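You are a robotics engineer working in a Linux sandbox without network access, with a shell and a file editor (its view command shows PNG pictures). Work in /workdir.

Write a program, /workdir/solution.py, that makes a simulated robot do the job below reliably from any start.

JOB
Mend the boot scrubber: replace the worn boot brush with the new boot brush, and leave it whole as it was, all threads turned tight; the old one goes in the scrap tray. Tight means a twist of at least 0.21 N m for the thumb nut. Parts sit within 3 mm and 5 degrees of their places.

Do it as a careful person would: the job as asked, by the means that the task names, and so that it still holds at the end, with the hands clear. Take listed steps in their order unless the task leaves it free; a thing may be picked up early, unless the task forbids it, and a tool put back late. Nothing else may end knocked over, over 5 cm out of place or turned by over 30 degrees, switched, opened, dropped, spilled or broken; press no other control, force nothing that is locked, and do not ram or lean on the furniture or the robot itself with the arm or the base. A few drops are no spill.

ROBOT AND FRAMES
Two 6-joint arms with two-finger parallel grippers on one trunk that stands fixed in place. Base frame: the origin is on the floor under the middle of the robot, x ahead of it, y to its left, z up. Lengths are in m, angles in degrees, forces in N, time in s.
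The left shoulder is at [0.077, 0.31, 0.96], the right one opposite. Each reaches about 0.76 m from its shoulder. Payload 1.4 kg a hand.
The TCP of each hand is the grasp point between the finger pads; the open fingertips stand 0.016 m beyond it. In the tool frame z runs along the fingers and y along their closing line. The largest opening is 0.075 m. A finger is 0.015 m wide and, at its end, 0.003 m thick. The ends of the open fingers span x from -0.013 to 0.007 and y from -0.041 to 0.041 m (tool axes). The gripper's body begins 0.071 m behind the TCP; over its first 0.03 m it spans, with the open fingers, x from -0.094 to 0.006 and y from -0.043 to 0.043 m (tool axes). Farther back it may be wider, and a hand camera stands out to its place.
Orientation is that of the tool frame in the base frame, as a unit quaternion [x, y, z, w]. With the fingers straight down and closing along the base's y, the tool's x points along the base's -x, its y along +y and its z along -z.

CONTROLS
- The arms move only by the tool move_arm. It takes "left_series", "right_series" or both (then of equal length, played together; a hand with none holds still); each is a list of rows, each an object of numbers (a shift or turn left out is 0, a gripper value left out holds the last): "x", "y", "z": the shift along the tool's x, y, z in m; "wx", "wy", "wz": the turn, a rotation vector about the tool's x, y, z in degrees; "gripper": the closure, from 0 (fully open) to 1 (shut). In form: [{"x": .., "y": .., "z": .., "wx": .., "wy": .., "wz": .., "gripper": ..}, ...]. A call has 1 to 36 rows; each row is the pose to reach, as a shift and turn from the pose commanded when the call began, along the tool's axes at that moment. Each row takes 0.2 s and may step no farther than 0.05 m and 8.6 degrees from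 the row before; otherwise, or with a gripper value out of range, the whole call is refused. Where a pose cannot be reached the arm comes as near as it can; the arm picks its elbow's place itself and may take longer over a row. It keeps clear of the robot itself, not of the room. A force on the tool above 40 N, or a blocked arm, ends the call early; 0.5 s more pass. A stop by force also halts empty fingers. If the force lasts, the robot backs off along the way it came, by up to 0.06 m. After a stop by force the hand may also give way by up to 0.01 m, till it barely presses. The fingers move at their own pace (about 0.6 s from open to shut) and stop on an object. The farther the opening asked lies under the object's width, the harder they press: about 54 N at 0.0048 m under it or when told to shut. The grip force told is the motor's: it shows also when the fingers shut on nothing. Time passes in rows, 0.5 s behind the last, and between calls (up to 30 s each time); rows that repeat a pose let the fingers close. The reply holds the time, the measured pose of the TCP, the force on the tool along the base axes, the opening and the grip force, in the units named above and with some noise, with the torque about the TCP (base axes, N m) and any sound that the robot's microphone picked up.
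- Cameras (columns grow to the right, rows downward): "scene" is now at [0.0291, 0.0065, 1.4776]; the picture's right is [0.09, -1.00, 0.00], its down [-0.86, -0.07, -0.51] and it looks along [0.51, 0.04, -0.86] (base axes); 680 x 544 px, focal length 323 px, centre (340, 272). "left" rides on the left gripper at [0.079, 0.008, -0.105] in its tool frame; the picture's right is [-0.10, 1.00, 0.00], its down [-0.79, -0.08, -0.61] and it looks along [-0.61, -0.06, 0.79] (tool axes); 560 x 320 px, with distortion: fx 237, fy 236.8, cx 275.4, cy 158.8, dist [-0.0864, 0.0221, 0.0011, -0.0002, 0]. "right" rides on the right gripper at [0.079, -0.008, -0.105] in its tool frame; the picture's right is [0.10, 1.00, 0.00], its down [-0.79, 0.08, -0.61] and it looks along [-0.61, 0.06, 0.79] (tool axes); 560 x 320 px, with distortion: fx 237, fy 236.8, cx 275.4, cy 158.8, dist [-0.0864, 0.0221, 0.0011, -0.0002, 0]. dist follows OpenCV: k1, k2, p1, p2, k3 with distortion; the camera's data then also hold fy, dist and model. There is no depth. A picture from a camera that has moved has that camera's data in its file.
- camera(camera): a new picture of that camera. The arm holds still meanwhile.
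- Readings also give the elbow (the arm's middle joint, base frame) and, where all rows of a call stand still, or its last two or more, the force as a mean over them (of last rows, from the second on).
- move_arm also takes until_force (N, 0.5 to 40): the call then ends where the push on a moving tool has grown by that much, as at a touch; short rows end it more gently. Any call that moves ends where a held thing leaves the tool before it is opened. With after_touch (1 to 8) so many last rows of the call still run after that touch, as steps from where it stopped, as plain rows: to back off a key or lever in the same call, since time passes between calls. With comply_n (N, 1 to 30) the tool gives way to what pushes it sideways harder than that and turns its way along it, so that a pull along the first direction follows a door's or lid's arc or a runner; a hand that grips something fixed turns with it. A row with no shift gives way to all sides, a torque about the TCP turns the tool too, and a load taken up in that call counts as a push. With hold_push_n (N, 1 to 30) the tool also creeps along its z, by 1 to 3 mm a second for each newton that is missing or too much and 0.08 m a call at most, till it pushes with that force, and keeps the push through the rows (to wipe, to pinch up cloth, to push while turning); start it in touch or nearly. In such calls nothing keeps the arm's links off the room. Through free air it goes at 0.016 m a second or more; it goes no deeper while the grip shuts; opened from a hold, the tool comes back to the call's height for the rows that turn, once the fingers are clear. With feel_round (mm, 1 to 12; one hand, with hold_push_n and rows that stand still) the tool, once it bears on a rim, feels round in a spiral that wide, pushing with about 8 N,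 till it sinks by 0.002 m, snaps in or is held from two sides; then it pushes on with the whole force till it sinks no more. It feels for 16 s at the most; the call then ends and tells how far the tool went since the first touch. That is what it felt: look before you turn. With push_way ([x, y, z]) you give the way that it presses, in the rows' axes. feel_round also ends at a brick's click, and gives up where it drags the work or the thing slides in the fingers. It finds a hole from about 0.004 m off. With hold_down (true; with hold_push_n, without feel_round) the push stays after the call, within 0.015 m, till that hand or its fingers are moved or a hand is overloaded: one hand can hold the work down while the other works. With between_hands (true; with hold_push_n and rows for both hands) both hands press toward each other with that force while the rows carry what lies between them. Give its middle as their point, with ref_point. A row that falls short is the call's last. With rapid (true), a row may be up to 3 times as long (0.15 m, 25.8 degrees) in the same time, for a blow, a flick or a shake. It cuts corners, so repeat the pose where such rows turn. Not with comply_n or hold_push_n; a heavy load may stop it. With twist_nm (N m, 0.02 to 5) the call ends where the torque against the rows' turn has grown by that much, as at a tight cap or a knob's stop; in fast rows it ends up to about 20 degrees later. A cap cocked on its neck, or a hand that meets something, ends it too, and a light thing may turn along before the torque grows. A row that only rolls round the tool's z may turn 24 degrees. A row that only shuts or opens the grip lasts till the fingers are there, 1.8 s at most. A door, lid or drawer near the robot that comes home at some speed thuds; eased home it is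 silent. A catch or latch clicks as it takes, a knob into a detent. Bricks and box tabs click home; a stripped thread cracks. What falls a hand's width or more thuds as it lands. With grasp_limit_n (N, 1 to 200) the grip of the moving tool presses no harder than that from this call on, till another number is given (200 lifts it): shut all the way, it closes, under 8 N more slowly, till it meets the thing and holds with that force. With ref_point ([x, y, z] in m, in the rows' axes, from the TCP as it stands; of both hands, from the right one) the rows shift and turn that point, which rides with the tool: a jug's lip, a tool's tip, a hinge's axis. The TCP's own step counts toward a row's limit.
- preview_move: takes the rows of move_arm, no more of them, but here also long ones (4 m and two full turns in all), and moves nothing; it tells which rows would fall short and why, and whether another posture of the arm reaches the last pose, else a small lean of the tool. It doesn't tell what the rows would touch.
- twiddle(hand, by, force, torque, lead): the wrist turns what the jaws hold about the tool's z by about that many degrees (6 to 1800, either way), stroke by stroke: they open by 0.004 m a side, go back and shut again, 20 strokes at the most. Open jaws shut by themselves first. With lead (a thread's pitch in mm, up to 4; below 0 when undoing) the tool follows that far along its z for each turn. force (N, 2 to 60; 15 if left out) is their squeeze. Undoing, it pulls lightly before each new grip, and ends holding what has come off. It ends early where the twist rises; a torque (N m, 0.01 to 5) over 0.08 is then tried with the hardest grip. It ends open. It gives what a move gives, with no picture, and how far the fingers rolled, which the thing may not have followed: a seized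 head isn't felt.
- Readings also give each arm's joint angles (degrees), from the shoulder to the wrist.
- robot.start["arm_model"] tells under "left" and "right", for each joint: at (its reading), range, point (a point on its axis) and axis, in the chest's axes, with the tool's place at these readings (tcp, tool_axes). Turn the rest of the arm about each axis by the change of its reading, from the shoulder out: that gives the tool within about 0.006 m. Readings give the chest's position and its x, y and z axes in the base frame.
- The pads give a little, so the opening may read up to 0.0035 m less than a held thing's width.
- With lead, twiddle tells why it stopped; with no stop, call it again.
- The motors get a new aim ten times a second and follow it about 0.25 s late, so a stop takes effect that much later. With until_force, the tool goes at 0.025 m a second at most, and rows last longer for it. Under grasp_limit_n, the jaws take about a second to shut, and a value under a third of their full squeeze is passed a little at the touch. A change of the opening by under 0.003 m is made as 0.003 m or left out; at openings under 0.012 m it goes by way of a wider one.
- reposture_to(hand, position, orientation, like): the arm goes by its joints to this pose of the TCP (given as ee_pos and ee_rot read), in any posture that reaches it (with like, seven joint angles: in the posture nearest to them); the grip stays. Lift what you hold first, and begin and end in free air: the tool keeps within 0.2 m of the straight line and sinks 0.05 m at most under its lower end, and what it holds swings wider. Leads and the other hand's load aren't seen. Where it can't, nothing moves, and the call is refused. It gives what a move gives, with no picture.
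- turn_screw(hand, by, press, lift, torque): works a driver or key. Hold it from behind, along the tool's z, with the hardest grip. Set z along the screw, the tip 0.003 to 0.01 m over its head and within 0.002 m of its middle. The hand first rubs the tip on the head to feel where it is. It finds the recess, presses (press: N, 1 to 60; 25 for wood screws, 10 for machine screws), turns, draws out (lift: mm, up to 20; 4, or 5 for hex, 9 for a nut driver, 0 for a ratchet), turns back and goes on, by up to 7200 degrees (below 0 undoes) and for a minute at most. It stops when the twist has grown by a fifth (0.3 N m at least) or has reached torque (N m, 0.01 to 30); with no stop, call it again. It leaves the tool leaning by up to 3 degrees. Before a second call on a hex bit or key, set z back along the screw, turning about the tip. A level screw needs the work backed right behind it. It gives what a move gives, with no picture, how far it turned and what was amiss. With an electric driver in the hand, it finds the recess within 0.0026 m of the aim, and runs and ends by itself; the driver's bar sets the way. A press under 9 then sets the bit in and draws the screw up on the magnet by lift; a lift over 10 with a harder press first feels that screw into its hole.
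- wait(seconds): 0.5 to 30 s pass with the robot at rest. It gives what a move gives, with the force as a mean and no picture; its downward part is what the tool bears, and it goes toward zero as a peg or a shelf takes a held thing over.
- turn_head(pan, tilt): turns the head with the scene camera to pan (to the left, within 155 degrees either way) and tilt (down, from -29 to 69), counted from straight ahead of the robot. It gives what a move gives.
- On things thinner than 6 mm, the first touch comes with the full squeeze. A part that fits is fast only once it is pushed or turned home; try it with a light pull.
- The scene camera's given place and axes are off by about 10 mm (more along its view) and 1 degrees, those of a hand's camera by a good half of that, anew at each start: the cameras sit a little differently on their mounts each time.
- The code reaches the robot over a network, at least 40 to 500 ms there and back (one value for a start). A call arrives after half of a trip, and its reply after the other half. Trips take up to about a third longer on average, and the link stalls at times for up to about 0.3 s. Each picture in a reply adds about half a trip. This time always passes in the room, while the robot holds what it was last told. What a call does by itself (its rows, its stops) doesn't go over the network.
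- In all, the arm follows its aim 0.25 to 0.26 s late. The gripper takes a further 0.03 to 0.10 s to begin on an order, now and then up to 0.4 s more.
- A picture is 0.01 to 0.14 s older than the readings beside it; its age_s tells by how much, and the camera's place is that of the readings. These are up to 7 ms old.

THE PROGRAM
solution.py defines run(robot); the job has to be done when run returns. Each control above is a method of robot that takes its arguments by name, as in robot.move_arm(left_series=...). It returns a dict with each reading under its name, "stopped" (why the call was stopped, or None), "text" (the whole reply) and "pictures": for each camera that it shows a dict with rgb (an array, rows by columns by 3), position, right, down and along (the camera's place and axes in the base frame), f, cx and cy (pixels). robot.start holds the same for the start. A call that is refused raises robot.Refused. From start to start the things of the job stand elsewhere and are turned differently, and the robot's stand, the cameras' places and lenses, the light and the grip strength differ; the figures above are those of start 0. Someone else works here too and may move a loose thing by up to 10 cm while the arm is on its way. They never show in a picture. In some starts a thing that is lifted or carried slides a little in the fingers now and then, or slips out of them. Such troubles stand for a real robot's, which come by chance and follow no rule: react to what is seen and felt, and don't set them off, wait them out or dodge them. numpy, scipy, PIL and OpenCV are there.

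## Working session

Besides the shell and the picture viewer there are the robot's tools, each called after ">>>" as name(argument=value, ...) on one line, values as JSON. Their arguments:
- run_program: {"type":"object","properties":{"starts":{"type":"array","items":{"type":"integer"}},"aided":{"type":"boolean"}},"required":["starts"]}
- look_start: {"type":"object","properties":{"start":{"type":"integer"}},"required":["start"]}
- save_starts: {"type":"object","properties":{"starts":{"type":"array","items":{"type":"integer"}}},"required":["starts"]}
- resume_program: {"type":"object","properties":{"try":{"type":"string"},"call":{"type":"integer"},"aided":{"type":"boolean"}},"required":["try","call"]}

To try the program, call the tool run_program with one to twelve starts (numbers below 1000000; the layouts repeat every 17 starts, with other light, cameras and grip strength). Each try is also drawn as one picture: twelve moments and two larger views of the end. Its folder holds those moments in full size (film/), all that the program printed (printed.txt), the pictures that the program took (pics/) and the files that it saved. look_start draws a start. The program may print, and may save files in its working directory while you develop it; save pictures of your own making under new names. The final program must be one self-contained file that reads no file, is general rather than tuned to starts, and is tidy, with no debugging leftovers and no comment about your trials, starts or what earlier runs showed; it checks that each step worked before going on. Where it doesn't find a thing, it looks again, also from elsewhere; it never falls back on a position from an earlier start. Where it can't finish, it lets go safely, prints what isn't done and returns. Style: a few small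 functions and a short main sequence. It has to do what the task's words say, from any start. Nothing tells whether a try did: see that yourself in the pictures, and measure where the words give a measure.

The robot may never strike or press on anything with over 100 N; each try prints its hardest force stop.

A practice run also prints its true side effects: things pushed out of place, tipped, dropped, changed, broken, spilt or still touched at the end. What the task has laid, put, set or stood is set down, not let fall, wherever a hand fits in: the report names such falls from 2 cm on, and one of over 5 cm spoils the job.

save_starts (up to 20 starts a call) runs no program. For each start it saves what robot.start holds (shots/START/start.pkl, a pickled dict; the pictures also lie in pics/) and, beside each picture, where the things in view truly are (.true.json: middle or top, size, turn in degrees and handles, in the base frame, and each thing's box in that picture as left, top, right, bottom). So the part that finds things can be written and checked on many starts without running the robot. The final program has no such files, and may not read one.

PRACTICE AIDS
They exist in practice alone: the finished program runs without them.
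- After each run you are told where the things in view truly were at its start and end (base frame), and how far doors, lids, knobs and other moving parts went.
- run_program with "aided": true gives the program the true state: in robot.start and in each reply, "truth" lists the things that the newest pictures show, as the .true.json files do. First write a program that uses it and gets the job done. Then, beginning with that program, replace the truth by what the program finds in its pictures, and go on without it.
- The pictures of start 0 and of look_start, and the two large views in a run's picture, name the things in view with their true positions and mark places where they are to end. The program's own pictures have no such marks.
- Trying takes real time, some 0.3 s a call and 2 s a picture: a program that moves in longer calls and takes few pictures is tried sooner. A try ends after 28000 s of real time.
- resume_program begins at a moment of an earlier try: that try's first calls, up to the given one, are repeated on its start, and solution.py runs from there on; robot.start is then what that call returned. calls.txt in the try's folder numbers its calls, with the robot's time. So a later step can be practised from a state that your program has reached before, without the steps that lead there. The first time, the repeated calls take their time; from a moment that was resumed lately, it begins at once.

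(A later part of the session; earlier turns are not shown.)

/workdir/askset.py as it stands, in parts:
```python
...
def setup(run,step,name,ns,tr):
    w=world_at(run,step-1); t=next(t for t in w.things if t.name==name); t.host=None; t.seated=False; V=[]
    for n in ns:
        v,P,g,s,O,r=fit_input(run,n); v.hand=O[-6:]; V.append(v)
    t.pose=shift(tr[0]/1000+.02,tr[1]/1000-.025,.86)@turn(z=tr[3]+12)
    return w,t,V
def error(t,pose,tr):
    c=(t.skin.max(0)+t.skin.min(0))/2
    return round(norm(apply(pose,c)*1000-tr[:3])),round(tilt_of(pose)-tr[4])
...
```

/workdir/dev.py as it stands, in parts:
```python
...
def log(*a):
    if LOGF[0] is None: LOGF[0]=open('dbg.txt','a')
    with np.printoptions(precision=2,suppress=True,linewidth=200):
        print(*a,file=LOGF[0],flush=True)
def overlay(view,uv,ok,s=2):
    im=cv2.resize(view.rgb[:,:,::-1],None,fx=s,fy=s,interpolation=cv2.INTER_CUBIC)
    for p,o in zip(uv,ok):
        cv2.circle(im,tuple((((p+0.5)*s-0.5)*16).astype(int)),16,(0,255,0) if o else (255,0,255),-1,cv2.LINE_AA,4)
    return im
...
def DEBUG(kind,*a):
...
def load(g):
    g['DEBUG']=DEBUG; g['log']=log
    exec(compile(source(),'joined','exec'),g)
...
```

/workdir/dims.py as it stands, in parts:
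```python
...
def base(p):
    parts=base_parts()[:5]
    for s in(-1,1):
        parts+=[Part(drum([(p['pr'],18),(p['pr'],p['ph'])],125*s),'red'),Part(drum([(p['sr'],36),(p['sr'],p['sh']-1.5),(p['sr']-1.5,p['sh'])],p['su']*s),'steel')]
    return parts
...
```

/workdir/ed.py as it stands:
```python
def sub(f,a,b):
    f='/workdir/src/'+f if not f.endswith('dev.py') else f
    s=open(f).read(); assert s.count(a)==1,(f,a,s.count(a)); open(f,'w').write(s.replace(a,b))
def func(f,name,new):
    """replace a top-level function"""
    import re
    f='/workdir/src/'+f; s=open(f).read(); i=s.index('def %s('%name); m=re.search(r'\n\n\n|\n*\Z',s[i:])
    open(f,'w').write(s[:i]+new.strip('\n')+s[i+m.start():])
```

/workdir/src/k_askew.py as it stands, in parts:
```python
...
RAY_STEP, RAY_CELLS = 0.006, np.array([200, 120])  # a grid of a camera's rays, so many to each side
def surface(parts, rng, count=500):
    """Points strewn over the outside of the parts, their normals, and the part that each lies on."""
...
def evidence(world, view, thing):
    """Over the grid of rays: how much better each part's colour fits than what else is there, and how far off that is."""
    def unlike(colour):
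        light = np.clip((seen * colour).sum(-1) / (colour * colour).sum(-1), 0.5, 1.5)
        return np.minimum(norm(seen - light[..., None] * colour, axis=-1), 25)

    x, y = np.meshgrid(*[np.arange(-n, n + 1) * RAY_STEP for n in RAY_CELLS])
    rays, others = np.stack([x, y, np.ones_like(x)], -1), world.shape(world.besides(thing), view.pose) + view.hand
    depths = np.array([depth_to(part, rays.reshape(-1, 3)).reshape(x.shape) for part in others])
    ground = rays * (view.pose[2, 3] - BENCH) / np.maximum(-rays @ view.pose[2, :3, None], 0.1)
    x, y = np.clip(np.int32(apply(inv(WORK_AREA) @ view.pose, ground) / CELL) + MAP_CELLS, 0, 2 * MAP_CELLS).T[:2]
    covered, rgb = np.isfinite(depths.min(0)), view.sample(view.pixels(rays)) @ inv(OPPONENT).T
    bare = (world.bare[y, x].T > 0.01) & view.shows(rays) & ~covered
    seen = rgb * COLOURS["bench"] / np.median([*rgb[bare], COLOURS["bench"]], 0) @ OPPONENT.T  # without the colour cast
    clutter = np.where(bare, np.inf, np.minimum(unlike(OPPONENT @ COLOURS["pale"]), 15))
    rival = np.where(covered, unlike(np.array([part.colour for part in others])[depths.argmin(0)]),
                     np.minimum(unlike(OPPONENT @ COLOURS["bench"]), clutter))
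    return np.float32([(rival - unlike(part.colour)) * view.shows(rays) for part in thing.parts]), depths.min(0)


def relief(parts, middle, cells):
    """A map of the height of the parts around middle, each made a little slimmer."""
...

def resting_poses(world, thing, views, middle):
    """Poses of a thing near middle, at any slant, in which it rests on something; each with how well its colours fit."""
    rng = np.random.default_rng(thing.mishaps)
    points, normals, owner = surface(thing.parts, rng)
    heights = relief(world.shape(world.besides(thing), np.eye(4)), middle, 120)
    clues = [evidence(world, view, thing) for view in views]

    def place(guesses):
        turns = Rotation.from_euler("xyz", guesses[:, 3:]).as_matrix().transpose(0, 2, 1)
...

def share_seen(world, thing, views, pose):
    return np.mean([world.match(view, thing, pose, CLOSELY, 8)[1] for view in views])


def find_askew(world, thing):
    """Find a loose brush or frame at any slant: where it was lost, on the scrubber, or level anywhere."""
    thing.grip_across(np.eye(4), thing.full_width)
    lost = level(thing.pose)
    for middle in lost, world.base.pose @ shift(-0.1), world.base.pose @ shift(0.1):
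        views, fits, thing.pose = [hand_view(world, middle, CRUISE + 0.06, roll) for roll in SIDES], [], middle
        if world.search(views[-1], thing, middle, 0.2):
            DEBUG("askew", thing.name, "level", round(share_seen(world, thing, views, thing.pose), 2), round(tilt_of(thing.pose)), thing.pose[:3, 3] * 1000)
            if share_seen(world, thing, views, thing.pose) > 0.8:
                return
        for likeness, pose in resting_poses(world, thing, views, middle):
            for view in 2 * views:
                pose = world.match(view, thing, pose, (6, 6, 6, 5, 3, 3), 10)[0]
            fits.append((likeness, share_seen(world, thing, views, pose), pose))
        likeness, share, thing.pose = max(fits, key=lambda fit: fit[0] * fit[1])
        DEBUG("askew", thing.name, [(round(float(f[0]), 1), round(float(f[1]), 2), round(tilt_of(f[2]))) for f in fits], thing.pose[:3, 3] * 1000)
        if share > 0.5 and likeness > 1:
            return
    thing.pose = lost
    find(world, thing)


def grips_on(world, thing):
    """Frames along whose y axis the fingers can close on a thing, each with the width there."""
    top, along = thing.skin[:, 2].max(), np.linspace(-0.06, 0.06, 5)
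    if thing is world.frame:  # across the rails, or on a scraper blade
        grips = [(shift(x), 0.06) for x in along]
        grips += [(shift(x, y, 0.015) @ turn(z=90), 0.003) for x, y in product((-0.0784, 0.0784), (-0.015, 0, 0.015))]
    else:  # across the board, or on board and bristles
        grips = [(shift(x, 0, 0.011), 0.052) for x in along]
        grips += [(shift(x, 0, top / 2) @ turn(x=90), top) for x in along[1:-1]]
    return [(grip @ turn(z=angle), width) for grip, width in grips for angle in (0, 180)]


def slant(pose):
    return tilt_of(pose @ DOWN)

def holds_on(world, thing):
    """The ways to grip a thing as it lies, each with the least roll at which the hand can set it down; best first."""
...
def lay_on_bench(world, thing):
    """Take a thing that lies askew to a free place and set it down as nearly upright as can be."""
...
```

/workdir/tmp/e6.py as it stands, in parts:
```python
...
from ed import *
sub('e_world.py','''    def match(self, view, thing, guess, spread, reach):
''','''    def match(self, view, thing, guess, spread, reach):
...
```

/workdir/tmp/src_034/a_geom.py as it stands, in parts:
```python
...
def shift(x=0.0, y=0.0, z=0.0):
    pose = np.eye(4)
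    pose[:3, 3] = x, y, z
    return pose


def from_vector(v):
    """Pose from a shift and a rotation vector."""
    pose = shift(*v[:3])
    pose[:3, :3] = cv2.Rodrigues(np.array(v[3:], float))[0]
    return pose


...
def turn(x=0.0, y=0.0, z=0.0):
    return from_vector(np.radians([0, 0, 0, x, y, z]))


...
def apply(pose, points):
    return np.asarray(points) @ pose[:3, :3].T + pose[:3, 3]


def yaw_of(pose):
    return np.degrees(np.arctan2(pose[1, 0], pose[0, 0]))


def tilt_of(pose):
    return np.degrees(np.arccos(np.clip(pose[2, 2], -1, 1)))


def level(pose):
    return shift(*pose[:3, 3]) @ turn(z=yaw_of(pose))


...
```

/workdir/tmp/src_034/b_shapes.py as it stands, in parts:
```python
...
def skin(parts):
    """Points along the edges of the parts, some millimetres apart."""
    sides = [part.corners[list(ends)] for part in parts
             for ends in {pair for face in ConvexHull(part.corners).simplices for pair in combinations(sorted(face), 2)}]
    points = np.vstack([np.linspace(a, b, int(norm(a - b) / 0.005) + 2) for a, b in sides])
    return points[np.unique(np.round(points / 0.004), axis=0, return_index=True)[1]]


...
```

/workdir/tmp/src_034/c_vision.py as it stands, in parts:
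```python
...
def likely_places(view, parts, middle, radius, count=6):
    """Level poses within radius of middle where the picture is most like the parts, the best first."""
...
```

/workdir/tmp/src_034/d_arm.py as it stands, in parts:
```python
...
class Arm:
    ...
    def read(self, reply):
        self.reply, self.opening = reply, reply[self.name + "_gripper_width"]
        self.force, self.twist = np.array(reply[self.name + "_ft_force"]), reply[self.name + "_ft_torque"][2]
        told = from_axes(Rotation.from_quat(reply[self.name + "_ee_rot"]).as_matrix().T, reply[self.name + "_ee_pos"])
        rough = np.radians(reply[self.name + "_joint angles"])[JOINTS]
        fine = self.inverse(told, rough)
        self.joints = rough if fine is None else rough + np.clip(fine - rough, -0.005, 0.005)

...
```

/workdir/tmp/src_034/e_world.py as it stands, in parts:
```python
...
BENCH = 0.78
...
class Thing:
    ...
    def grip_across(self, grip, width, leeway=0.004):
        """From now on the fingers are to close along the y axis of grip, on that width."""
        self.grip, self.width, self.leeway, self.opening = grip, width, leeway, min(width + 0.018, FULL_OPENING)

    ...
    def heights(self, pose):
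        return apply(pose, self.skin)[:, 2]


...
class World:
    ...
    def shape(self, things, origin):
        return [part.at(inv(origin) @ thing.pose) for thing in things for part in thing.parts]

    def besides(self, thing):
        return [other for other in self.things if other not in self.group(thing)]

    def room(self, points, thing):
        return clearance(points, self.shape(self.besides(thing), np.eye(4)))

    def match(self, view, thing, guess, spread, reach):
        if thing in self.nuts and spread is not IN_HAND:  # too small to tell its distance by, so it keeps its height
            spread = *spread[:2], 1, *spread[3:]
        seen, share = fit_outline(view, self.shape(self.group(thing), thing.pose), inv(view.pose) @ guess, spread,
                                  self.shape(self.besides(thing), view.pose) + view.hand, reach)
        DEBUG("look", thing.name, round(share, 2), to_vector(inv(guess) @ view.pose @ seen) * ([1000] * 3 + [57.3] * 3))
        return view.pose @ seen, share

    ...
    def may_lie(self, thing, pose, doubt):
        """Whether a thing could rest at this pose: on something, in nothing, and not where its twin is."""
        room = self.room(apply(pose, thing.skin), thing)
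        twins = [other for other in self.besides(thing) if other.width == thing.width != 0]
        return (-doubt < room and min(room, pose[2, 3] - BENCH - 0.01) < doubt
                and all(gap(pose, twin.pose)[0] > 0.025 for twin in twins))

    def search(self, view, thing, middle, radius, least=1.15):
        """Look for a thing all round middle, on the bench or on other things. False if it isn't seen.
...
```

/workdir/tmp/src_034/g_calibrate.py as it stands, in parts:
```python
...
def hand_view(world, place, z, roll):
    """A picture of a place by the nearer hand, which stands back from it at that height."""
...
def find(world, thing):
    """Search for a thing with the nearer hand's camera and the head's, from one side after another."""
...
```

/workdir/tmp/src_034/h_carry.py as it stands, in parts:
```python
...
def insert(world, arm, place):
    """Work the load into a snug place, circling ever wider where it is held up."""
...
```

```bash
cd /workdir && python - <<'F'
from ed import *
func('k_askew.py','resting_poses','''
class Guesser:
    """Searches near middle for the pose, at any slant, in which a thing rests on something and its colours fit best.

    A guess is the place of the thing's centre with its roll, pitch and yaw."""

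    def __init__(self, world, thing, views, middle):
        self.rng, self.views, self.middle = np.random.default_rng(thing.mishaps), views, middle[:2, 3]
        self.foot = shift(z=-thing.skin[:, 2].max() / 2)
        self.points, self.normals, self.owner = surface([part.at(self.foot) for part in thing.parts], self.rng)
        self.heights = relief(world.shape(world.besides(thing), np.eye(4)), middle, 120)
        self.clues = [evidence(world, view, thing) for view in views]

    def place(self, guesses):
        """The surface's points and normals for each guess, and how high it floats."""
        turns = Rotation.from_euler("xyz", guesses[:, 3:]).as_matrix().transpose(0, 2, 1)
        at = self.points @ turns + guesses[:, None, :3]
        x, y = np.clip(np.int32((at[..., :2] - self.middle) / CELL + 120.5), 0, 240).transpose(2, 0, 1)
        return at, self.normals @ turns, (at[..., 2] - self.heights[y, x]).min(1)

    def rate(self, guesses, blur):
        at, facing, afloat = self.place(guesses)
        total = -2000 * np.maximum(abs(afloat) - 0.006, 0)
        for view, (fits, depth) in zip(self.views, self.clues):
            seen, towards = apply(inv(view.pose), at), view.pose[:3, 3] - at
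            cell = np.int32(seen[..., :2] / np.maximum(seen[..., 2:], 0.01) / RAY_STEP + RAY_CELLS + 0.5)
            x, y = np.clip(cell, 0, 2 * RAY_CELLS).transpose(2, 0, 1)
            share = np.maximum((facing * towards).sum(2), 0) / norm(towards, axis=2) * (seen[..., 2] < depth[y, x] + 0.005)
            total += (np.array([cv2.GaussianBlur(fit, (0, 0), blur) for fit in fits])[self.owner, y, x] * share).mean(1)
        return total

    def likeness(self, pose):
        centre = pose @ inv(self.foot)
        return self.rate(np.r_[centre[:3, 3], Rotation.from_matrix(centre[:3, :3]).as_euler("xyz")][None], 1)[0]

    def best(self, mean, spread, thousands, blurs):
        """Strew guesses, drop them, and breed the best of them while the pictures get sharper."""
        guesses = self.rng.normal(mean, spread, (thousands * 1000, 6))
        guesses[:, 2] -= np.hstack([self.place(some)[2] for some in np.split(guesses, thousands)])
        for blur in blurs:
            scores = np.hstack([self.rate(some, blur) for some in np.split(guesses, len(guesses) // 1000)])
            best = guesses[np.argsort(-scores)[:50]]
            guesses = self.rng.normal(np.repeat(best, 20, 0), blur * np.array([.0012, .0012, .0008, .025, .01, .01]))
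        return best[0]

    def poses(self, yaw):
        """Colours tell little about the roll, so there is a pose for every twelfth of a turn."""
        x, y, z, _, pitch, yaw = self.best([*self.middle, 0, 0, 0, np.radians(yaw)], [.06, .06, 0, 1.5, .2, .5], 30,
                                           np.geomspace(7, 1.5, 12))
        for roll in np.radians(range(0, 360, 30)):
            guess = self.best([x, y, z, roll, pitch, yaw], [.006, .006, 0, .05, .05, .05], 1, (1.5, 1))
            yield from_vector(np.r_[guess[:3], Rotation.from_euler("xyz", guess[3:]).as_rotvec()]) @ self.foot
''')
F
cat > tmp/ak.py <<'F'
import sys,time; sys.path.insert(0,'/workdir')
from askset import *
off.DEBUG=lambda k,*a: dev.FITS.append(a) if k=='fit' else None
C=pickle.load(open('tmp/askset.pkl','rb'))
for k in map(int,sys.argv[1:]):
    w,t,V=setup(*C[k]); tr=C[k][-1]; t0=time.time(); G=Guesser(w,t,V,t.pose); F=[]
    for pose in G.poses(yaw_of(t.pose)):
        for v in V+V: pose,sh=w.match(v,t,pose,(6,6,6,5,3,3),10)
        sh=share_seen(w,t,V,pose); F.append((G.likeness(pose),sh,pose,dev.FITS[-3:])); del dev.FITS[:]
    pickle.dump([(f[0],f[1],error(t,f[2],tr),f[2]) for f in F],open(f'tmp/ak_{k}.pkl','wb'))
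    F.sort(key=lambda f:-f[1]-.03*f[0]); U=[]
    for f in F:
        if all(gap(f[2],u[2])[1]>6 for u in U): U.append(f)
    print(k,t.name[:5],tr[4],round(time.time()-t0),*[f'({f[0]:.1f} {f[1]:.2f} {error(t,f[2],tr)})' for f in U[:4]],flush=True)
    for j,f in enumerate(F[0][3]): cv2.imwrite(f'tmp/ak_{k}_{j}.png',dev.overlay(*f,s=1))
F
export OMP_NUM_THREADS=1 OPENBLAS_NUM_THREADS=1; (python tmp/ak.py 0 1 2 3 4 5 6 7 8 9 10 11 12 > tmp/o1 2>&1 &  python tmp/ak.py 13 14 16 17 18 19 20 21 22 23 32 34 35 > tmp/o2 2>&1; wait); cat tmp/o1 tmp/o2
```

```text
0 scrap 52 28 (0.8 0.38 (275, -34)) (1.0 0.31 (261, 2)) (0.2 0.33 (259, 62)) (0.1 0.27 (250, 105))
1 worn  2 24 (11.3 0.86 (9, 0)) (10.8 0.49 (15, 41)) (9.4 0.46 (13, 44)) (3.5 0.49 (13, 137))
2 new b 24 27 (-0.4 0.98 (5, -1)) (0.8 0.39 (10, 88)) (-1.3 0.34 (30, 100)) (-20.6 0.66 (14, 143))
3 scrap 22 32 (-9.1 0.96 (4, 2)) (-13.4 0.93 (20, 136)) (-7.3 0.74 (12, 110)) (-8.6 0.48 (22, 104))
4 worn  9 24 (10.7 0.39 (6, 50)) (1.8 0.40 (4, 76)) (-21.8 0.40 (17, 35)) (-39.1 0.50 (7, 104))
5 new b 40 21 (3.8 0.55 (3, 33)) (-1.6 0.54 (17, -2)) (1.2 0.30 (12, 30)) (-13.0 0.48 (36, 131))
6 new b 121 22 (5.9 0.53 (5, -85)) (6.6 0.47 (15, -104)) (5.2 0.45 (20, -76)) (5.0 0.41 (16, 57))
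7 scrap 24 40 (5.7 0.47 (19, 61)) (-13.6 0.89 (16, 0)) (-6.1 0.63 (15, 153)) (-9.1 0.70 (13, 107))
8 worn  98 27 (7.2 0.68 (32, -16)) (3.3 0.38 (48, 67)) (-3.8 0.50 (28, -25)) (3.0 0.26 (43, 24))
9 worn  113 27 (-1.0 0.06 (144, -62)) (-1.0 0.04 (132, -48)) (-1.1 0.04 (136, -62)) (-1.1 0.03 (140, -65))
10 scrap 48 50 (5.1 0.48 (22, 43)) (2.1 0.54 (55, 5)) (-9.1 0.87 (17, 0)) (3.4 0.42 (47, -17))
11 worn  13 24 (11.5 0.86 (20, -1)) (8.7 0.65 (22, 28)) (10.2 0.44 (24, 38)) (0.7 0.60 (28, 155))
12 worn  0 22 (4.0 0.79 (30, 1)) (0.6 0.66 (19, 170)) (3.6 0.55 (26, 77)) (-0.5 0.62 (29, 24))
13 worn  113 24 (9.9 0.76 (22, -1)) (9.5 0.36 (18, -3)) (6.8 0.44 (14, -46)) (7.0 0.35 (15, -77))
14 worn  113 22 (3.1 1.00 (40, -1)) (2.4 0.57 (38, -111)) (2.0 0.54 (34, -11)) (1.2 0.52 (37, -88))
16 new b 94 21 (-7.8 0.40 (18, -69)) (-14.1 0.31 (17, -79)) (-20.1 0.21 (21, -8)) (-37.3 0.72 (17, 0))
17 new b 109 24 (3.4 0.69 (20, 0)) (2.6 0.47 (19, 8)) (-0.7 0.54 (18, 60)) (0.4 0.44 (26, 35))
18 scrap 15 39 (12.2 0.91 (3, 0)) (9.9 0.88 (20, 151)) (5.4 0.60 (8, 110)) (0.3 0.44 (19, 112))
19 worn  46 23 (12.2 0.83 (5, 0)) (10.5 0.65 (7, -24)) (10.6 0.61 (9, 21)) (8.9 0.53 (9, 88))
20 scrap 62 25 (1.6 0.13 (247, 71)) (1.8 0.11 (246, 92)) (1.9 0.10 (246, 93)) (1.8 0.09 (249, 91))
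21 worn  13 23 (12.7 0.83 (13, -1)) (11.5 0.65 (18, 33)) (11.0 0.64 (22, 158)) (6.4 0.72 (15, -3))
22 scrap 57 36 (7.5 0.68 (14, 0)) (3.1 0.39 (34, -51)) (1.7 0.34 (33, 74)) (-6.7 0.34 (35, 83))
23 scrap 0 36 (6.5 0.37 (15, 38)) (3.5 0.42 (23, 22)) (3.8 0.29 (20, 106)) (1.3 0.28 (17, 137))
32 worn  84 24 (9.4 0.70 (5, 0)) (8.3 0.48 (13, 40)) (5.3 0.48 (17, 44)) (7.8 0.31 (14, -80))
34 scrap 46 35 (2.9 0.40 (49, -23)) (-13.7 0.31 (30, 51)) (-31.1 0.42 (49, 9)) (-34.6 0.51 (19, 114))
35 worn  36 22 (12.8 0.84 (19, -1)) (12.2 0.71 (19, -13)) (10.9 0.50 (19, 11)) (3.4 0.62 (18, 37))
```

```bash
cd /workdir && python - <<'F'
from ed import *
sub('k_askew.py','''    def rate(self, guesses, blur):
        at, facing, afloat = self.place(guesses)
        total = -2000 * np.maximum(abs(afloat) - 0.006, 0)
''','''    def rate(self, guesses, blur, strictness=2000):
        at, facing, afloat = self.place(guesses)
        total = -strictness * np.maximum(abs(afloat) - 0.006, 0)
''')
sub('k_askew.py','as_euler("xyz")][None], 1)[0]','as_euler("xyz")][None], 1, 0)[0]')
s=open('src/k_askew.py').read(); i=s.index('    def poses(self, yaw):'); j=s.index('\n\n\ndef share_seen')
s=s[:i].replace('        return best[0]\n','        return best[0]\n')+s[j+1:]
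open('src/k_askew.py','w').write(s)
sub('e_world.py','''        room = self.room(apply(pose, thing.skin), thing)
''','''        room = self.room(apply(pose, thing.skin), thing) if thing.width else np.inf
''')
sub('e_world.py',"min(room, pose[2, 3] - BENCH - 0.01) < doubt","min(room, thing.heights(pose).min() - BENCH - 0.01) < doubt")
F
cat > tmp/ak.py <<'F'
import sys,time; sys.path.insert(0,'/workdir')
from askset import *
off.DEBUG=lambda k,*a: dev.FITS.append(a) if k=='fit' else None
C=pickle.load(open('tmp/askset.pkl','rb'))
for k in map(int,sys.argv[1:]):
    w,t,V=setup(*C[k]); tr=C[k][-1]; t0=time.time(); G=Guesser(w,t,V,t.pose); F=[]
    def add(guess,tag):
        pose=from_vector(np.r_[guess[:3], Rotation.from_euler("xyz", guess[3:]).as_rotvec()]) @ G.foot
        for v in V+V: pose,sh=w.match(v,t,pose,(6,6,6,5,3,3),10)
        sh=share_seen(w,t,V,pose); F.append((G.likeness(pose),sh,pose,dev.FITS[-3:],w.may_lie(t,pose,.008),guess,tag)); del dev.FITS[:]
    key=lambda f:-f[1]-.03*f[0]-.3*f[4]
    for roll in np.radians([0,70,-70,180]): add(G.best([*G.middle,0,roll,0,np.radians(yaw_of(t.pose))],[.06,.06,0,.4,.2,.5],12,np.geomspace(7,1,12)),'A')
    x,y,z,_,p,yw=min(F,key=key)[5]
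    for roll in np.radians(range(0,360,30)): add(G.best([x,y,z,roll,p,yw],[.006,.006,0,.05,.05,.05],1,(1.5,1)),'B')
    F.sort(key=key); U=[]
    for f in F:
        if all(gap(f[2],u[2])[1]>6 for u in U): U.append(f)
    print(k,t.name[:5],tr[4],round(time.time()-t0),*[f'({f[6]} {f[0]:.1f} {f[1]:.2f} {int(f[4])} {error(t,f[2],tr)})' for f in U[:3]],flush=True)
    for j,f in enumerate(F[0][3]): cv2.imwrite(f'tmp/ak_{k}_{j}.png',dev.overlay(*f,s=1))
F
export OMP_NUM_THREADS=1 OPENBLAS_NUM_THREADS=1; (python tmp/ak.py 0 1 2 3 4 5 6 7 8 9 10 11 12 > tmp/o1 2>&1 &  python tmp/ak.py 13 14 16 17 18 19 20 21 22 23 32 34 35 > tmp/o2 2>&1; wait); cat tmp/o1 tmp/o2; python mont.py tmp/m.png 3 1 tmp/ak_9_?.png tmp/ak_5_?.png tmp/ak_16_?.png
```

```text
0 scrap 52 49 (B 1.8 0.41 1 (292, -15)) (B 1.0 0.40 1 (294, 60)) (B 1.7 0.34 1 (300, -30))
1 worn  2 29 (A 11.2 0.86 1 (9, 0)) (A 11.2 0.57 1 (14, 35)) (B 10.7 0.51 1 (17, 49))
2 new b 24 37 (B 6.0 0.98 1 (4, -1)) (B 1.5 0.86 0 (26, 132)) (B 0.4 0.51 1 (9, 99))
3 scrap 22 41 (B 13.5 0.96 1 (4, 1)) (B 11.5 0.92 1 (20, 136)) (B 10.1 0.75 1 (12, 110))
4 worn  9 23 (B 12.8 0.85 1 (7, 0)) (B 12.6 0.61 1 (3, 6)) (B 9.7 0.50 1 (7, 102))
5 new b 40 25 (B 4.6 0.67 1 (4, 0)) (B 2.6 0.69 1 (14, 13)) (B 4.0 0.64 1 (6, 109))
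6 new b 121 23 (A 7.5 0.82 1 (5, 2)) (B 6.3 0.79 1 (9, 20)) (B 6.5 0.71 1 (7, 45))
7 scrap 24 34 (B 12.6 0.89 1 (16, -1)) (B 10.1 0.80 1 (15, 113)) (B 10.4 0.87 0 (19, 133))
8 worn  98 23 (A 10.2 0.80 1 (12, 1)) (B 7.6 0.68 1 (31, -16)) (A 7.8 0.52 1 (28, -24))
9 worn  113 20 (A -0.9 0.04 1 (145, -62)) (B -0.9 0.04 1 (134, -50)) (B -1.0 0.04 1 (140, -63))
10 scrap 48 33 (A 10.8 0.87 1 (17, 0)) (B 9.1 0.86 0 (30, 84)) (B 5.2 0.50 1 (33, -42))
11 worn  13 24 (B 11.5 0.86 1 (20, -2)) (B 11.6 0.75 1 (21, 7)) (B 10.1 0.58 1 (30, 155))
12 worn  0 23 (B 4.0 0.78 1 (30, 1)) (A 5.2 0.65 1 (28, 17)) (A 5.4 0.64 1 (29, 23))
13 worn  113 44 (B 9.9 0.76 1 (22, -1)) (B 9.3 0.46 1 (28, -83)) (B 6.8 0.44 1 (14, -46))
14 worn  113 30 (A 3.1 1.00 1 (40, -1)) (B 1.1 0.91 1 (30, -45)) (B 2.8 0.73 1 (43, -91))
16 new b 94 30 (B 3.7 0.72 1 (17, 0)) (B 3.1 0.63 1 (21, 80)) (B 4.0 0.59 1 (17, -10))
17 new b 109 35 (B 3.4 0.69 1 (20, 0)) (B 6.2 0.51 1 (20, -91)) (B 5.2 0.51 1 (19, -39))
18 scrap 15 32 (A 12.2 0.91 1 (3, 0)) (B 10.0 0.88 1 (20, 151)) (B 10.8 0.62 1 (9, 29))
19 worn  46 23 (A 12.3 0.83 1 (5, 1)) (B 11.1 0.64 1 (6, -26)) (B 10.4 0.57 1 (16, -16))
20 scrap 62 27 (B 1.8 0.23 1 (320, 41)) (B 2.0 0.22 1 (306, -1)) (B 0.9 0.24 1 (318, 100))
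21 worn  13 23 (B 12.7 0.84 1 (13, -2)) (B 11.8 0.71 1 (15, -1)) (B 11.8 0.65 1 (14, 31))
22 scrap 57 32 (A 7.5 0.68 1 (14, 0)) (B 6.4 0.67 0 (33, 66)) (B 2.5 0.38 1 (37, -50))
23 scrap 0 32 (A 8.2 0.59 1 (11, 6)) (B 6.5 0.37 1 (15, 39)) (B 3.3 0.42 1 (24, 22))
32 worn  84 23 (A 9.4 0.70 1 (5, 0)) (B 9.2 0.56 1 (6, -13)) (A 9.5 0.43 1 (6, -41))
34 scrap 46 33 (B 7.3 0.88 1 (17, -1)) (B 6.2 0.84 0 (27, 87)) (A 7.1 0.70 0 (18, -24))
35 worn  36 23 (A 12.8 0.84 1 (19, -2)) (B 12.7 0.77 1 (19, -8)) (B 11.7 0.63 1 (16, 34))
```

View /workdir/tmp/m.png

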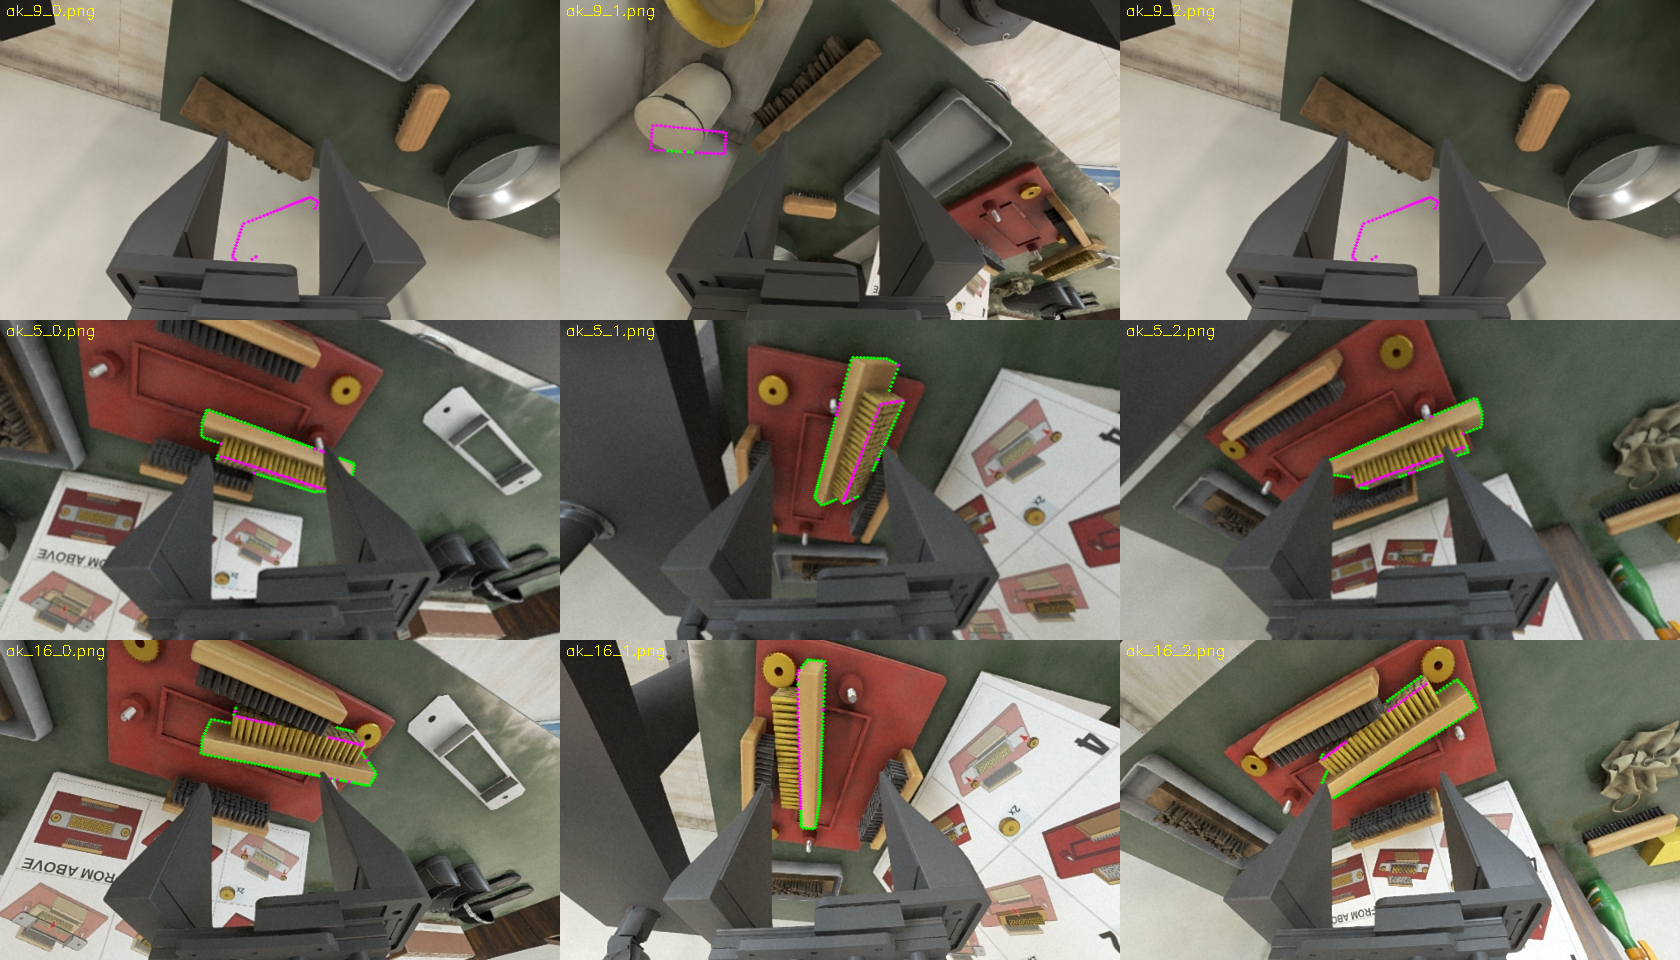

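```bash
cd /workdir && python - <<'F'
from ed import *
sub('k_askew.py','''    seen = rgb * COLOURS["bench"] / np.median([*rgb[bare], COLOURS["bench"]], 0) @ OPPONENT.T  # without the colour cast
''','''    cast = np.median([*rgb[bare], COLOURS["bench"]], 0) / COLOURS["bench"]
    seen = (rgb / cast * np.sqrt(cast[1])) @ OPPONENT.T
''')
sub('k_askew.py','''        return best[0]
''','''        return best[0]

    def pose(self, guess):
        return from_vector(np.r_[guess[:3], Rotation.from_euler("xyz", guess[3:]).as_rotvec()]) @ self.foot
''')
func('k_askew.py','find_askew','''
def fit_askew(world, thing, views, middle):
    """Note the pose near middle that suits the pictures best. False if none is good."""
    def judge(guess):
        pose = guesser.pose(guess)
        for view in 2 * views:
            pose = world.match(view, thing, pose, (6, 6, 6, 5, 3, 3), 10)[0]
        likeness = guesser.likeness(pose)
        return share_seen(world, thing, views, pose) + 0.03 * likeness - 0.3 * (not world.may_lie(thing, pose, 0.008)), pose, guess

    guesser, yaw = Guesser(world, thing, views, middle), np.radians(yaw_of(middle))
    fits = [judge(guesser.best([*middle[:3, 3], roll, 0, yaw], [.06, .06, 0, .4, .2, .5], 12, np.geomspace(7, 1, 12)))
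            for roll in np.radians([0, 70, -70, 180])]
    *centre, _, pitch, yaw = max(fits, key=lambda fit: fit[0])[2]
    fits += [judge(guesser.best([*centre, roll, pitch, yaw], [.006, .006, 0, .05, .05, .05], 1, (1.5, 1)))
             for roll in np.radians(range(0, 360, 30))]  # the colours tell little about the roll
    score, thing.pose, _ = max(fits, key=lambda fit: fit[0])
    DEBUG("askew", thing.name, [(round(float(f[0]), 2), round(tilt_of(f[1]))) for f in sorted(fits, key=lambda f: -f[0])[:3]], thing.pose[:3, 3] * 1000, Rotation.from_matrix(thing.pose[:3, :3]).as_euler("xyz", True))
    return score > 0.65


def find_askew(world, thing):
    """Find a loose brush or frame at any slant: where it was lost, on the scrubber, or level anywhere."""
    thing.grip_across(np.eye(4), thing.full_width)
    lost = level(thing.pose)
    for middle in lost, world.base.pose @ shift(-0.1), world.base.pose @ shift(0.1), lost:
        views, thing.pose = [hand_view(world, middle, CRUISE + 0.06, roll) for roll in SIDES], middle
        if world.search(views[-1], thing, middle, 0.2) and share_seen(world, thing, views, thing.pose) > 0.87:
            DEBUG("askew", thing.name, "level", round(share_seen(world, thing, views, thing.pose), 2), round(tilt_of(thing.pose)), thing.pose[:3, 3] * 1000)
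            return
        if fit_askew(world, thing, views, middle):
            return
    thing.pose = lost
    find(world, thing)
''')
func('k_askew.py','grips_on','''
def grips_on(world, thing):
    """Frames along whose y axis the fingers can close on a thing, each with the width there."""
    top, along, across = thing.skin[:, 2].max(), (-0.055, -0.03, 0, 0.03, 0.055), (-0.012, 0, 0.012)
    if thing is world.frame:  # across the rails, or on a scraper blade
        grips = [(shift(x), 0.06) for x in along]
        grips += [(shift(x, y, 0.015) @ turn(z=90), 0.003) for x, y in product((-0.0784, 0.0784), across)]
    else:  # across the board or the bristles, from the board's back to the bristles' tips, or on the board's end
        grips = [(shift(x, 0, 0.011), 0.052) for x in (-0.08, *along, 0.08)]
        grips += [(shift(x, 0, top - 0.01), 0.036) for x in along]
        grips += [(shift(x, y * 0.7, top / 2) @ turn(x=90), top) for x, y in product(along, across)]
        grips += [(shift(x, y, 0.009) @ turn(x=90), 0.018) for x, y in product((-0.086, 0.086), across)]
    return [(grip @ turn(z=angle), width) for grip, width in grips for angle in (0, 180)]
''')
F
cat > tmp/ak.py <<'F'
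import sys,time; sys.path.insert(0,'/workdir')
from askset import *
off.DEBUG=lambda k,*a: log(a[1],end=' ') if 0 else None
C=pickle.load(open('tmp/askset.pkl','rb'))
for k in map(int,sys.argv[1:]):
    w,t,V=setup(*C[k]); tr=C[k][-1]; t0=time.time(); mid=t.pose; S=[]
    off.DEBUG=lambda k,*a: S.append(a[1]) if k=='askew' else None
    lev=share_seen(w,t,V,t.pose) if w.search(V[-1],t,mid,.2) else 0
    ok=fit_askew(w,t,V,mid); pickle.dump(t.pose,open(f'tmp/ak_{k}.pkl','wb'))
    print(k,t.name[:5],tr[4],round(time.time()-t0),'lev',round(lev,2),ok,S[-1],error(t,t.pose,tr),flush=True)
F
export OMP_NUM_THREADS=1 OPENBLAS_NUM_THREADS=1; (python tmp/ak.py 0 1 2 3 4 5 6 7 8 9 10 11 12 > tmp/o1 2>&1 &  python tmp/ak.py 13 14 16 17 18 19 20 21 22 23 32 34 35 > tmp/o2 2>&1; wait); cat tmp/o1 tmp/o2
```

```text
0 scrap 52 34 lev 0 False [(0.45, 96), (0.43, 9), (0.38, 127)] (159, 44)
1 worn  2 28 lev 0 True [(1.2, 2), (1.2, 2), (1.2, 2)] (9, 0)
2 new b 24 28 lev 0 True [(1.16, 22), (1.16, 23), (1.16, 23)] (5, -2)
3 scrap 22 37 lev 0 True [(1.4, 23), (1.4, 23), (1.4, 23)] (4, 1)
4 worn  9 27 lev 0 True [(1.23, 9), (1.23, 9), (1.23, 9)] (7, 0)
5 new b 40 28 lev 0 True [(0.83, 40), (0.83, 40), (0.78, 148)] (4, 0)
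6 new b 121 27 lev 0 True [(1.06, 123), (1.06, 123), (1.06, 123)] (5, 2)
7 scrap 24 37 lev 0 True [(1.27, 23), (1.27, 24), (1.27, 24)] (16, -1)
8 worn  98 27 lev 0 True [(1.12, 99), (1.12, 99), (1.12, 99)] (12, 1)
9 worn  113 25 lev 0 False [(0.02, 69), (0.01, 51), (0.01, 63)] (142, -44)
10 scrap 48 38 lev 0 True [(1.18, 48), (1.18, 48), (1.18, 48)] (17, 0)
11 worn  13 26 lev 0 True [(1.19, 12), (1.18, 11), (1.17, 11)] (20, -1)
12 worn  0 27 lev 0.78 True [(0.91, 1), (0.84, 18), (0.81, 23)] (30, 1)
13 worn  113 28 lev 0.89 True [(1.07, 112), (1.06, 112), (0.77, 29)] (22, -1)
14 worn  113 27 lev 0 True [(1.09, 112), (1.09, 112), (1.09, 112)] (40, -1)
16 new b 94 28 lev 0 True [(0.82, 94), (0.7, 84), (0.69, 175)] (17, 0)
17 new b 109 28 lev 0 True [(0.78, 109), (0.68, 18), (0.67, 18)] (20, 0)
18 scrap 15 38 lev 0 True [(1.28, 15), (1.28, 15), (1.28, 15)] (3, 0)
19 worn  46 26 lev 0 True [(1.21, 47), (1.21, 46), (1.21, 46)] (5, 1)
20 scrap 62 33 lev 0 False [(0.29, 114), (0.26, 113), (0.24, 71)] (241, 52)
21 worn  13 27 lev 0 True [(1.21, 12), (1.21, 11), (1.21, 11)] (13, -1)
22 scrap 57 37 lev 0 True [(0.9, 57), (0.9, 57), (0.9, 57)] (14, 0)
23 scrap 0 37 lev 0 True [(0.83, 6), (0.82, 6), (0.82, 6)] (11, 6)
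32 worn  84 27 lev 0 True [(0.99, 84), (0.88, 75), (0.77, 124)] (5, 0)
34 scrap 46 38 lev 0 True [(1.1, 45), (1.1, 45), (1.1, 45)] (17, -1)
35 worn  36 26 lev 0 True [(1.23, 34), (1.23, 34), (1.23, 34)] (19, -2)
```

```bash
cd /workdir && cat > tmp/an.py <<'F'
import sys,time; sys.path.insert(0,'/workdir')
from askset import *
C=pickle.load(open('tmp/askset.pkl','rb')); ims=[]
for k in (9,0,20):
    w,t,V=setup(*C[k])
    for v in V:
        f,d=evidence(w,v,t); ims.append(cv2.resize(np.uint8(np.clip(128+5*f[0],0,255)),(560,336)))
cv2.imwrite('tmp/m.png',np.vstack([np.hstack(ims[i:i+3]) for i in (0,3,6)]))
F
python tmp/an.py
```

```text
(no output)
```

View /workdir/tmp/m.png

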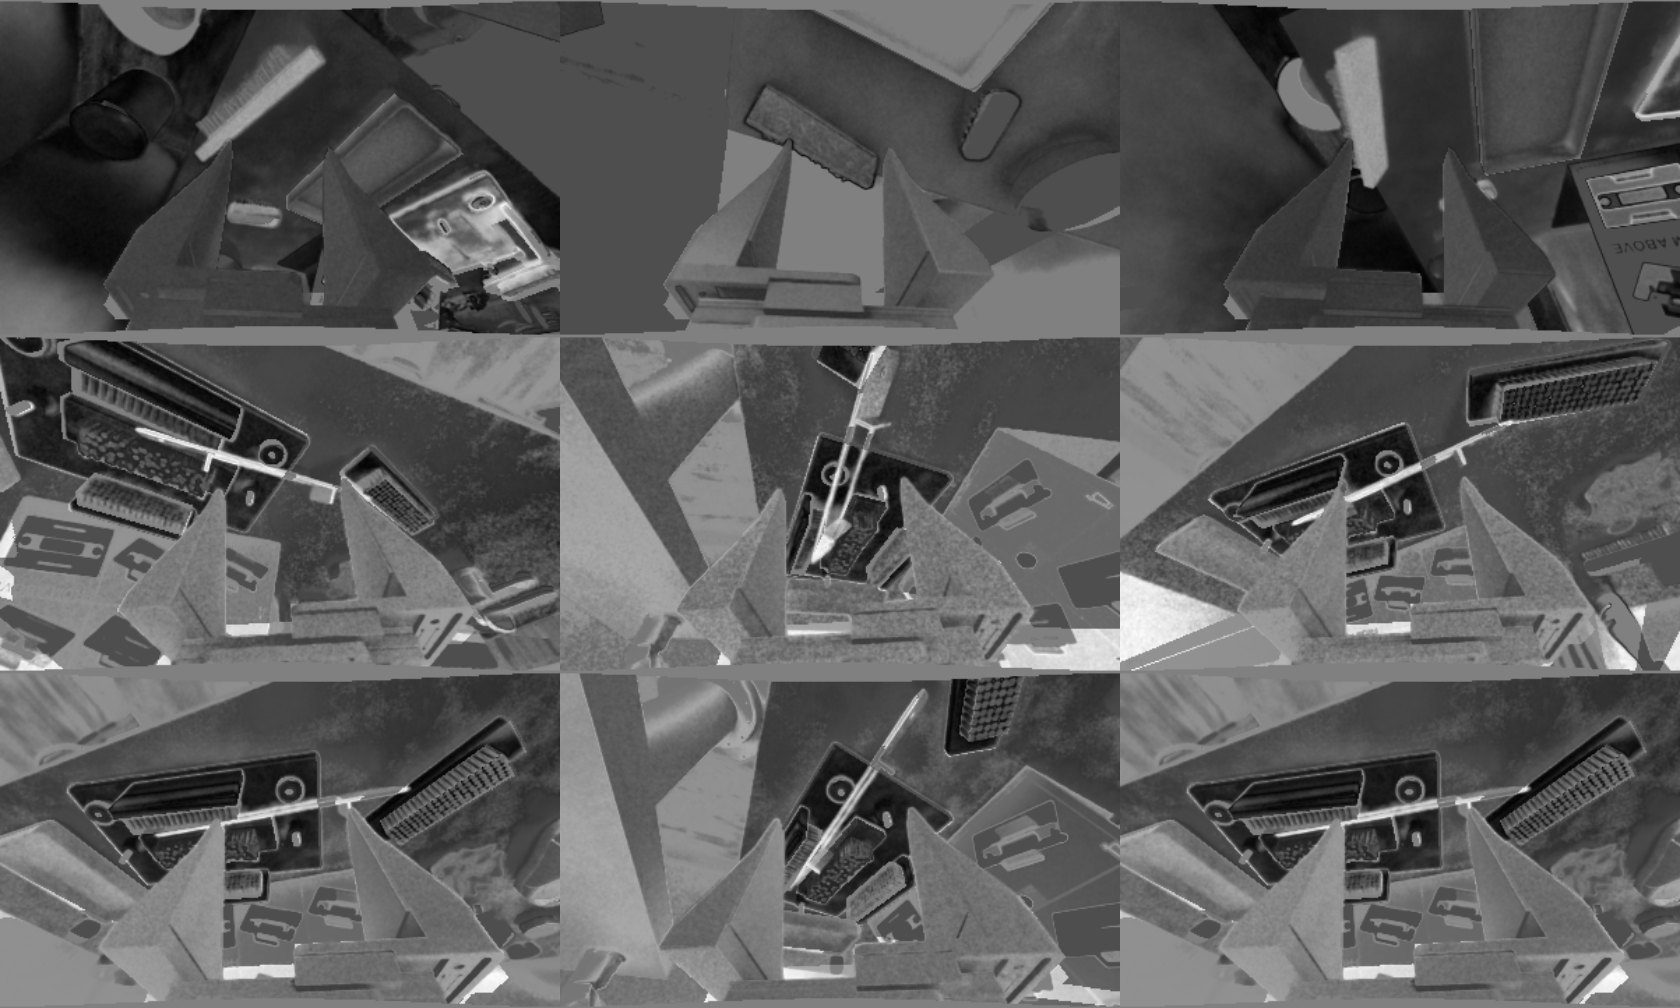

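```bash
cd /workdir && cat > tmp/an.py <<'F'
import sys,time; sys.path.insert(0,'/workdir')
from askset import *
off.DEBUG=lambda *a:None
C=pickle.load(open('tmp/askset.pkl','rb')); ims=[]
w,t,V=setup(*C[9]); G=Guesser(w,t,V,t.pose)
for v in V:
    log(v.pose[:3,3]*1000)
    for s,p in likely_places(v,t.parts,shift(.4,-.49,BENCH),.12,2):
        for r in(113,-113):
            q=p@shift(z=.025)@turn(x=r)@G.foot
            for i in range(3): q,sh=w.match(v,t,q,(15,15,15,5,3,3),12)
            log('   ',round(s,2),r,round(sh,2),(q@inv(G.foot))[:3,3]*1000,round(yaw_of(q)),round(G.likeness(q),1))
log(np.degrees(w.arms[1].offsets),w.base.pose[:3,3])
F
python tmp/an.py
```

```text
[ 267.55 -524.72 1062.69]
    0.32 113 0.55 [ 397.97 -479.97  797.7 ] 164 -2.3
    0.32 -113 1.0 [ 397.56 -486.53  802.75] 166 -1.4
    0.27 113 0.49 [ 336.35 -464.27  806.1 ] 166 -4.0
    0.27 -113 0.67 [ 337.72 -476.47  820.05] 165 -3.8
[ 352.52 -293.   1060.67]
    0.42 113 0.67 [ 399.13 -481.15  803.69] 166 -2.5
    0.42 -113 0.9 [ 397.94 -486.75  802.74] 166 -1.4
    0.26 113 0.38 [ 357.75 -467.02  809.72] 166 -3.9
    0.26 -113 0.46 [ 362.25 -474.85  808.12] 168 -3.4
[ 258.14 -388.9  1061.28]
    0.29 113 0.39 [ 409.22 -485.54  796.34] 164 -2.0
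    0.29 -113 0.99 [ 398.39 -487.46  801.86] 166 -1.3
    0.27 113 0.09 [ 451.01 -552.33  804.51] 168 -5.5
    0.27 -113 0.11 [ 457.88 -560.25  808.22] 170 -7.1
[ 0.9  -0.31  0.97  1.38  1.29  5.69] [0.43 0.03 0.78]
```

```bash
cd /workdir && python - <<'F'
from ed import *
s=open('src/k_askew.py').read(); i=s.index('    def likeness(self, pose):'); j=s.index('def share_seen')
s=s[:i]+'''    def guess(self, pose):
        centre = pose @ inv(self.foot)
        return np.r_[centre[:3, 3], Rotation.from_matrix(centre[:3, :3]).as_euler("xyz")]

    def best(self, near, roll, spread, thousands, blurs):
        """Strew guesses near a pose and roll, drop them, and breed the best while the pictures get sharper."""
        mean = self.guess(near) * [1, 1, 1, 0, 1, 1] + [0, 0, 0, np.radians(roll), 0, 0]
        guesses = self.rng.normal(mean, spread, (thousands * 1000, 6))
        guesses[:, 2] -= np.hstack([self.place(some)[2] for some in np.split(guesses, thousands)])
        for blur in blurs:
            scores = np.hstack([self.rate(some, blur) for some in np.split(guesses, len(guesses) // 1000)])
            best = guesses[np.argsort(-scores)[:50]]
            guesses = self.rng.normal(np.repeat(best, 20, 0), blur * np.array([.0012, .0012, .0008, .025, .01, .01]))
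        return from_vector(np.r_[best[0, :3], Rotation.from_euler("xyz", best[0, 3:]).as_rotvec()]) @ self.foot


'''+s[j:]
open('src/k_askew.py','w').write(s)
func('k_askew.py','fit_askew','''
def fit_askew(world, thing, views, middle):
    """Note the thing's pose near middle that suits the pictures best. False if none is good."""
    def judge(pose):
        for view in 2 * views:
            pose = world.match(view, thing, pose, (6, 6, 6, 5, 3, 3), 10)[0]
        likeness = guesser.rate(guesser.guess(pose)[None], 1, 0)[0]
        return share_seen(world, thing, views, pose) + 0.03 * likeness - 0.3 * (not world.may_lie(thing, pose, 0.008)), pose

    guesser = Guesser(world, thing, views, middle)
    fits = [judge(guesser.best(middle, roll, [.06, .06, 0, .4, .2, .5], 12, np.geomspace(7, 1, 12)))
            for roll in (0, 70, -70, 180)] + [judge(thing.pose)]
    near = max(fits, key=lambda fit: fit[0])[1]
    fits += [judge(guesser.best(near, roll, [.004, .004, 0, .05, .05, .05], 1, (1.5, 1))) for roll in range(0, 360, 30)]
    score, thing.pose = max(fits, key=lambda fit: fit[0])
    DEBUG("askew", thing.name, [(round(float(f[0]), 2), round(tilt_of(f[1]))) for f in sorted(fits, key=lambda f: -f[0])[:3]], thing.pose[:3, 3] * 1000, Rotation.from_matrix(thing.pose[:3, :3]).as_euler("xyz", True))
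    return score > 0.65
''')
sub('k_askew.py',"if world.search(views[-1], thing, middle, 0.2) and share_seen(world, thing, views, thing.pose) > 0.87:","if any(world.search(view, thing, middle, 0.2, 1) for view in views) and share_seen(world, thing, views, thing.pose) > 0.93:")
F
sed -i 's/if w.search(V\[-1\],t,mid,.2) else 0/if any(w.search(v,t,mid,.2,1) for v in V) else 0/' tmp/ak.py
export OMP_NUM_THREADS=1 OPENBLAS_NUM_THREADS=1; (python tmp/ak.py 1 2 4 5 6 8 9 11 12 22 > tmp/o1 2>&1 &  python tmp/ak.py 13 14 16 17 19 21 23 32 35 > tmp/o2 2>&1; wait); cat tmp/o1 tmp/o2
cat > tmp/al.py <<'F'
import sys,time; sys.path.insert(0,'/workdir')
from askset import *
C=pickle.load(open('tmp/askset.pkl','rb'))
class Stop(Exception): pass
def stop(*a): raise Stop
off.seize=stop; S=[]; off.DEBUG=lambda k,*a: S.append(a) if k=='right' else None
for k in map(int,sys.argv[1:]):
    w,t,V=setup(*C[k]); t.pose=pickle.load(open(f'tmp/ak_{k}.pkl','rb')); t0=time.time()
    try: lay_on_bench(w,t)
    except Stop: log(k,C[k][-1][4],round(time.time()-t0),*S[-1])
    except Mishap: log(k,C[k][-1][4],round(time.time()-t0),'NONE',len(holds_on(w,t)))
F
```

```text
1 worn  2 32 lev 0 True [(1.2, 2), (1.19, 2), (1.19, 2)] (9, 0)
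2 new b 24 33 lev 0 True [(1.17, 23), (1.16, 23), (1.16, 23)] (4, -1)
4 worn  9 32 lev 0 True [(1.24, 9), (1.24, 9), (1.23, 9)] (7, 0)
5 new b 40 32 lev 0.41 True [(0.79, 142), (0.77, 38), (0.77, 38)] (6, 102)
6 new b 121 34 lev 0 True [(1.06, 123), (1.06, 123), (1.05, 123)] (5, 2)
8 worn  98 33 lev 0 True [(1.12, 99), (1.12, 99), (1.11, 99)] (12, 1)
9 worn  113 29 lev 0.55 True [(0.92, 112), (0.92, 112), (0.92, 112)] (7, -1)
11 worn  13 33 lev 0.29 True [(1.19, 12), (1.18, 11), (1.18, 12)] (20, -1)
12 worn  0 28 lev 0.77 True [(0.94, 1), (0.93, 1), (0.84, 18)] (30, 1)
22 scrap 57 41 lev 0 True [(0.9, 57), (0.9, 57), (0.9, 57)] (14, 0)
13 worn  113 29 lev 0.4 True [(1.05, 112), (1.05, 112), (0.77, 55)] (22, -1)
14 worn  113 29 lev 0.54 True [(1.09, 112), (1.09, 112), (1.09, 112)] (40, -1)
16 new b 94 31 lev 0.41 True [(0.82, 94), (0.82, 94), (0.72, 175)] (17, 0)
17 new b 109 34 lev 0 True [(0.78, 109), (0.67, 18), (0.67, 18)] (20, 0)
19 worn  46 32 lev 0 True [(1.21, 47), (1.21, 47), (1.21, 46)] (5, 1)
21 worn  13 33 lev 0 True [(1.22, 12), (1.21, 11), (1.21, 11)] (13, -1)
23 scrap 0 44 lev 0 True [(0.84, 6), (0.82, 6), (0.82, 6)] (11, 6)
32 worn  84 28 lev 0.43 True [(0.98, 84), (0.83, 69), (0.77, 124)] (5, 0)
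35 worn  36 28 lev 0.52 True [(1.23, 34), (1.23, 34), (1.23, 34)] (19, -2)
```

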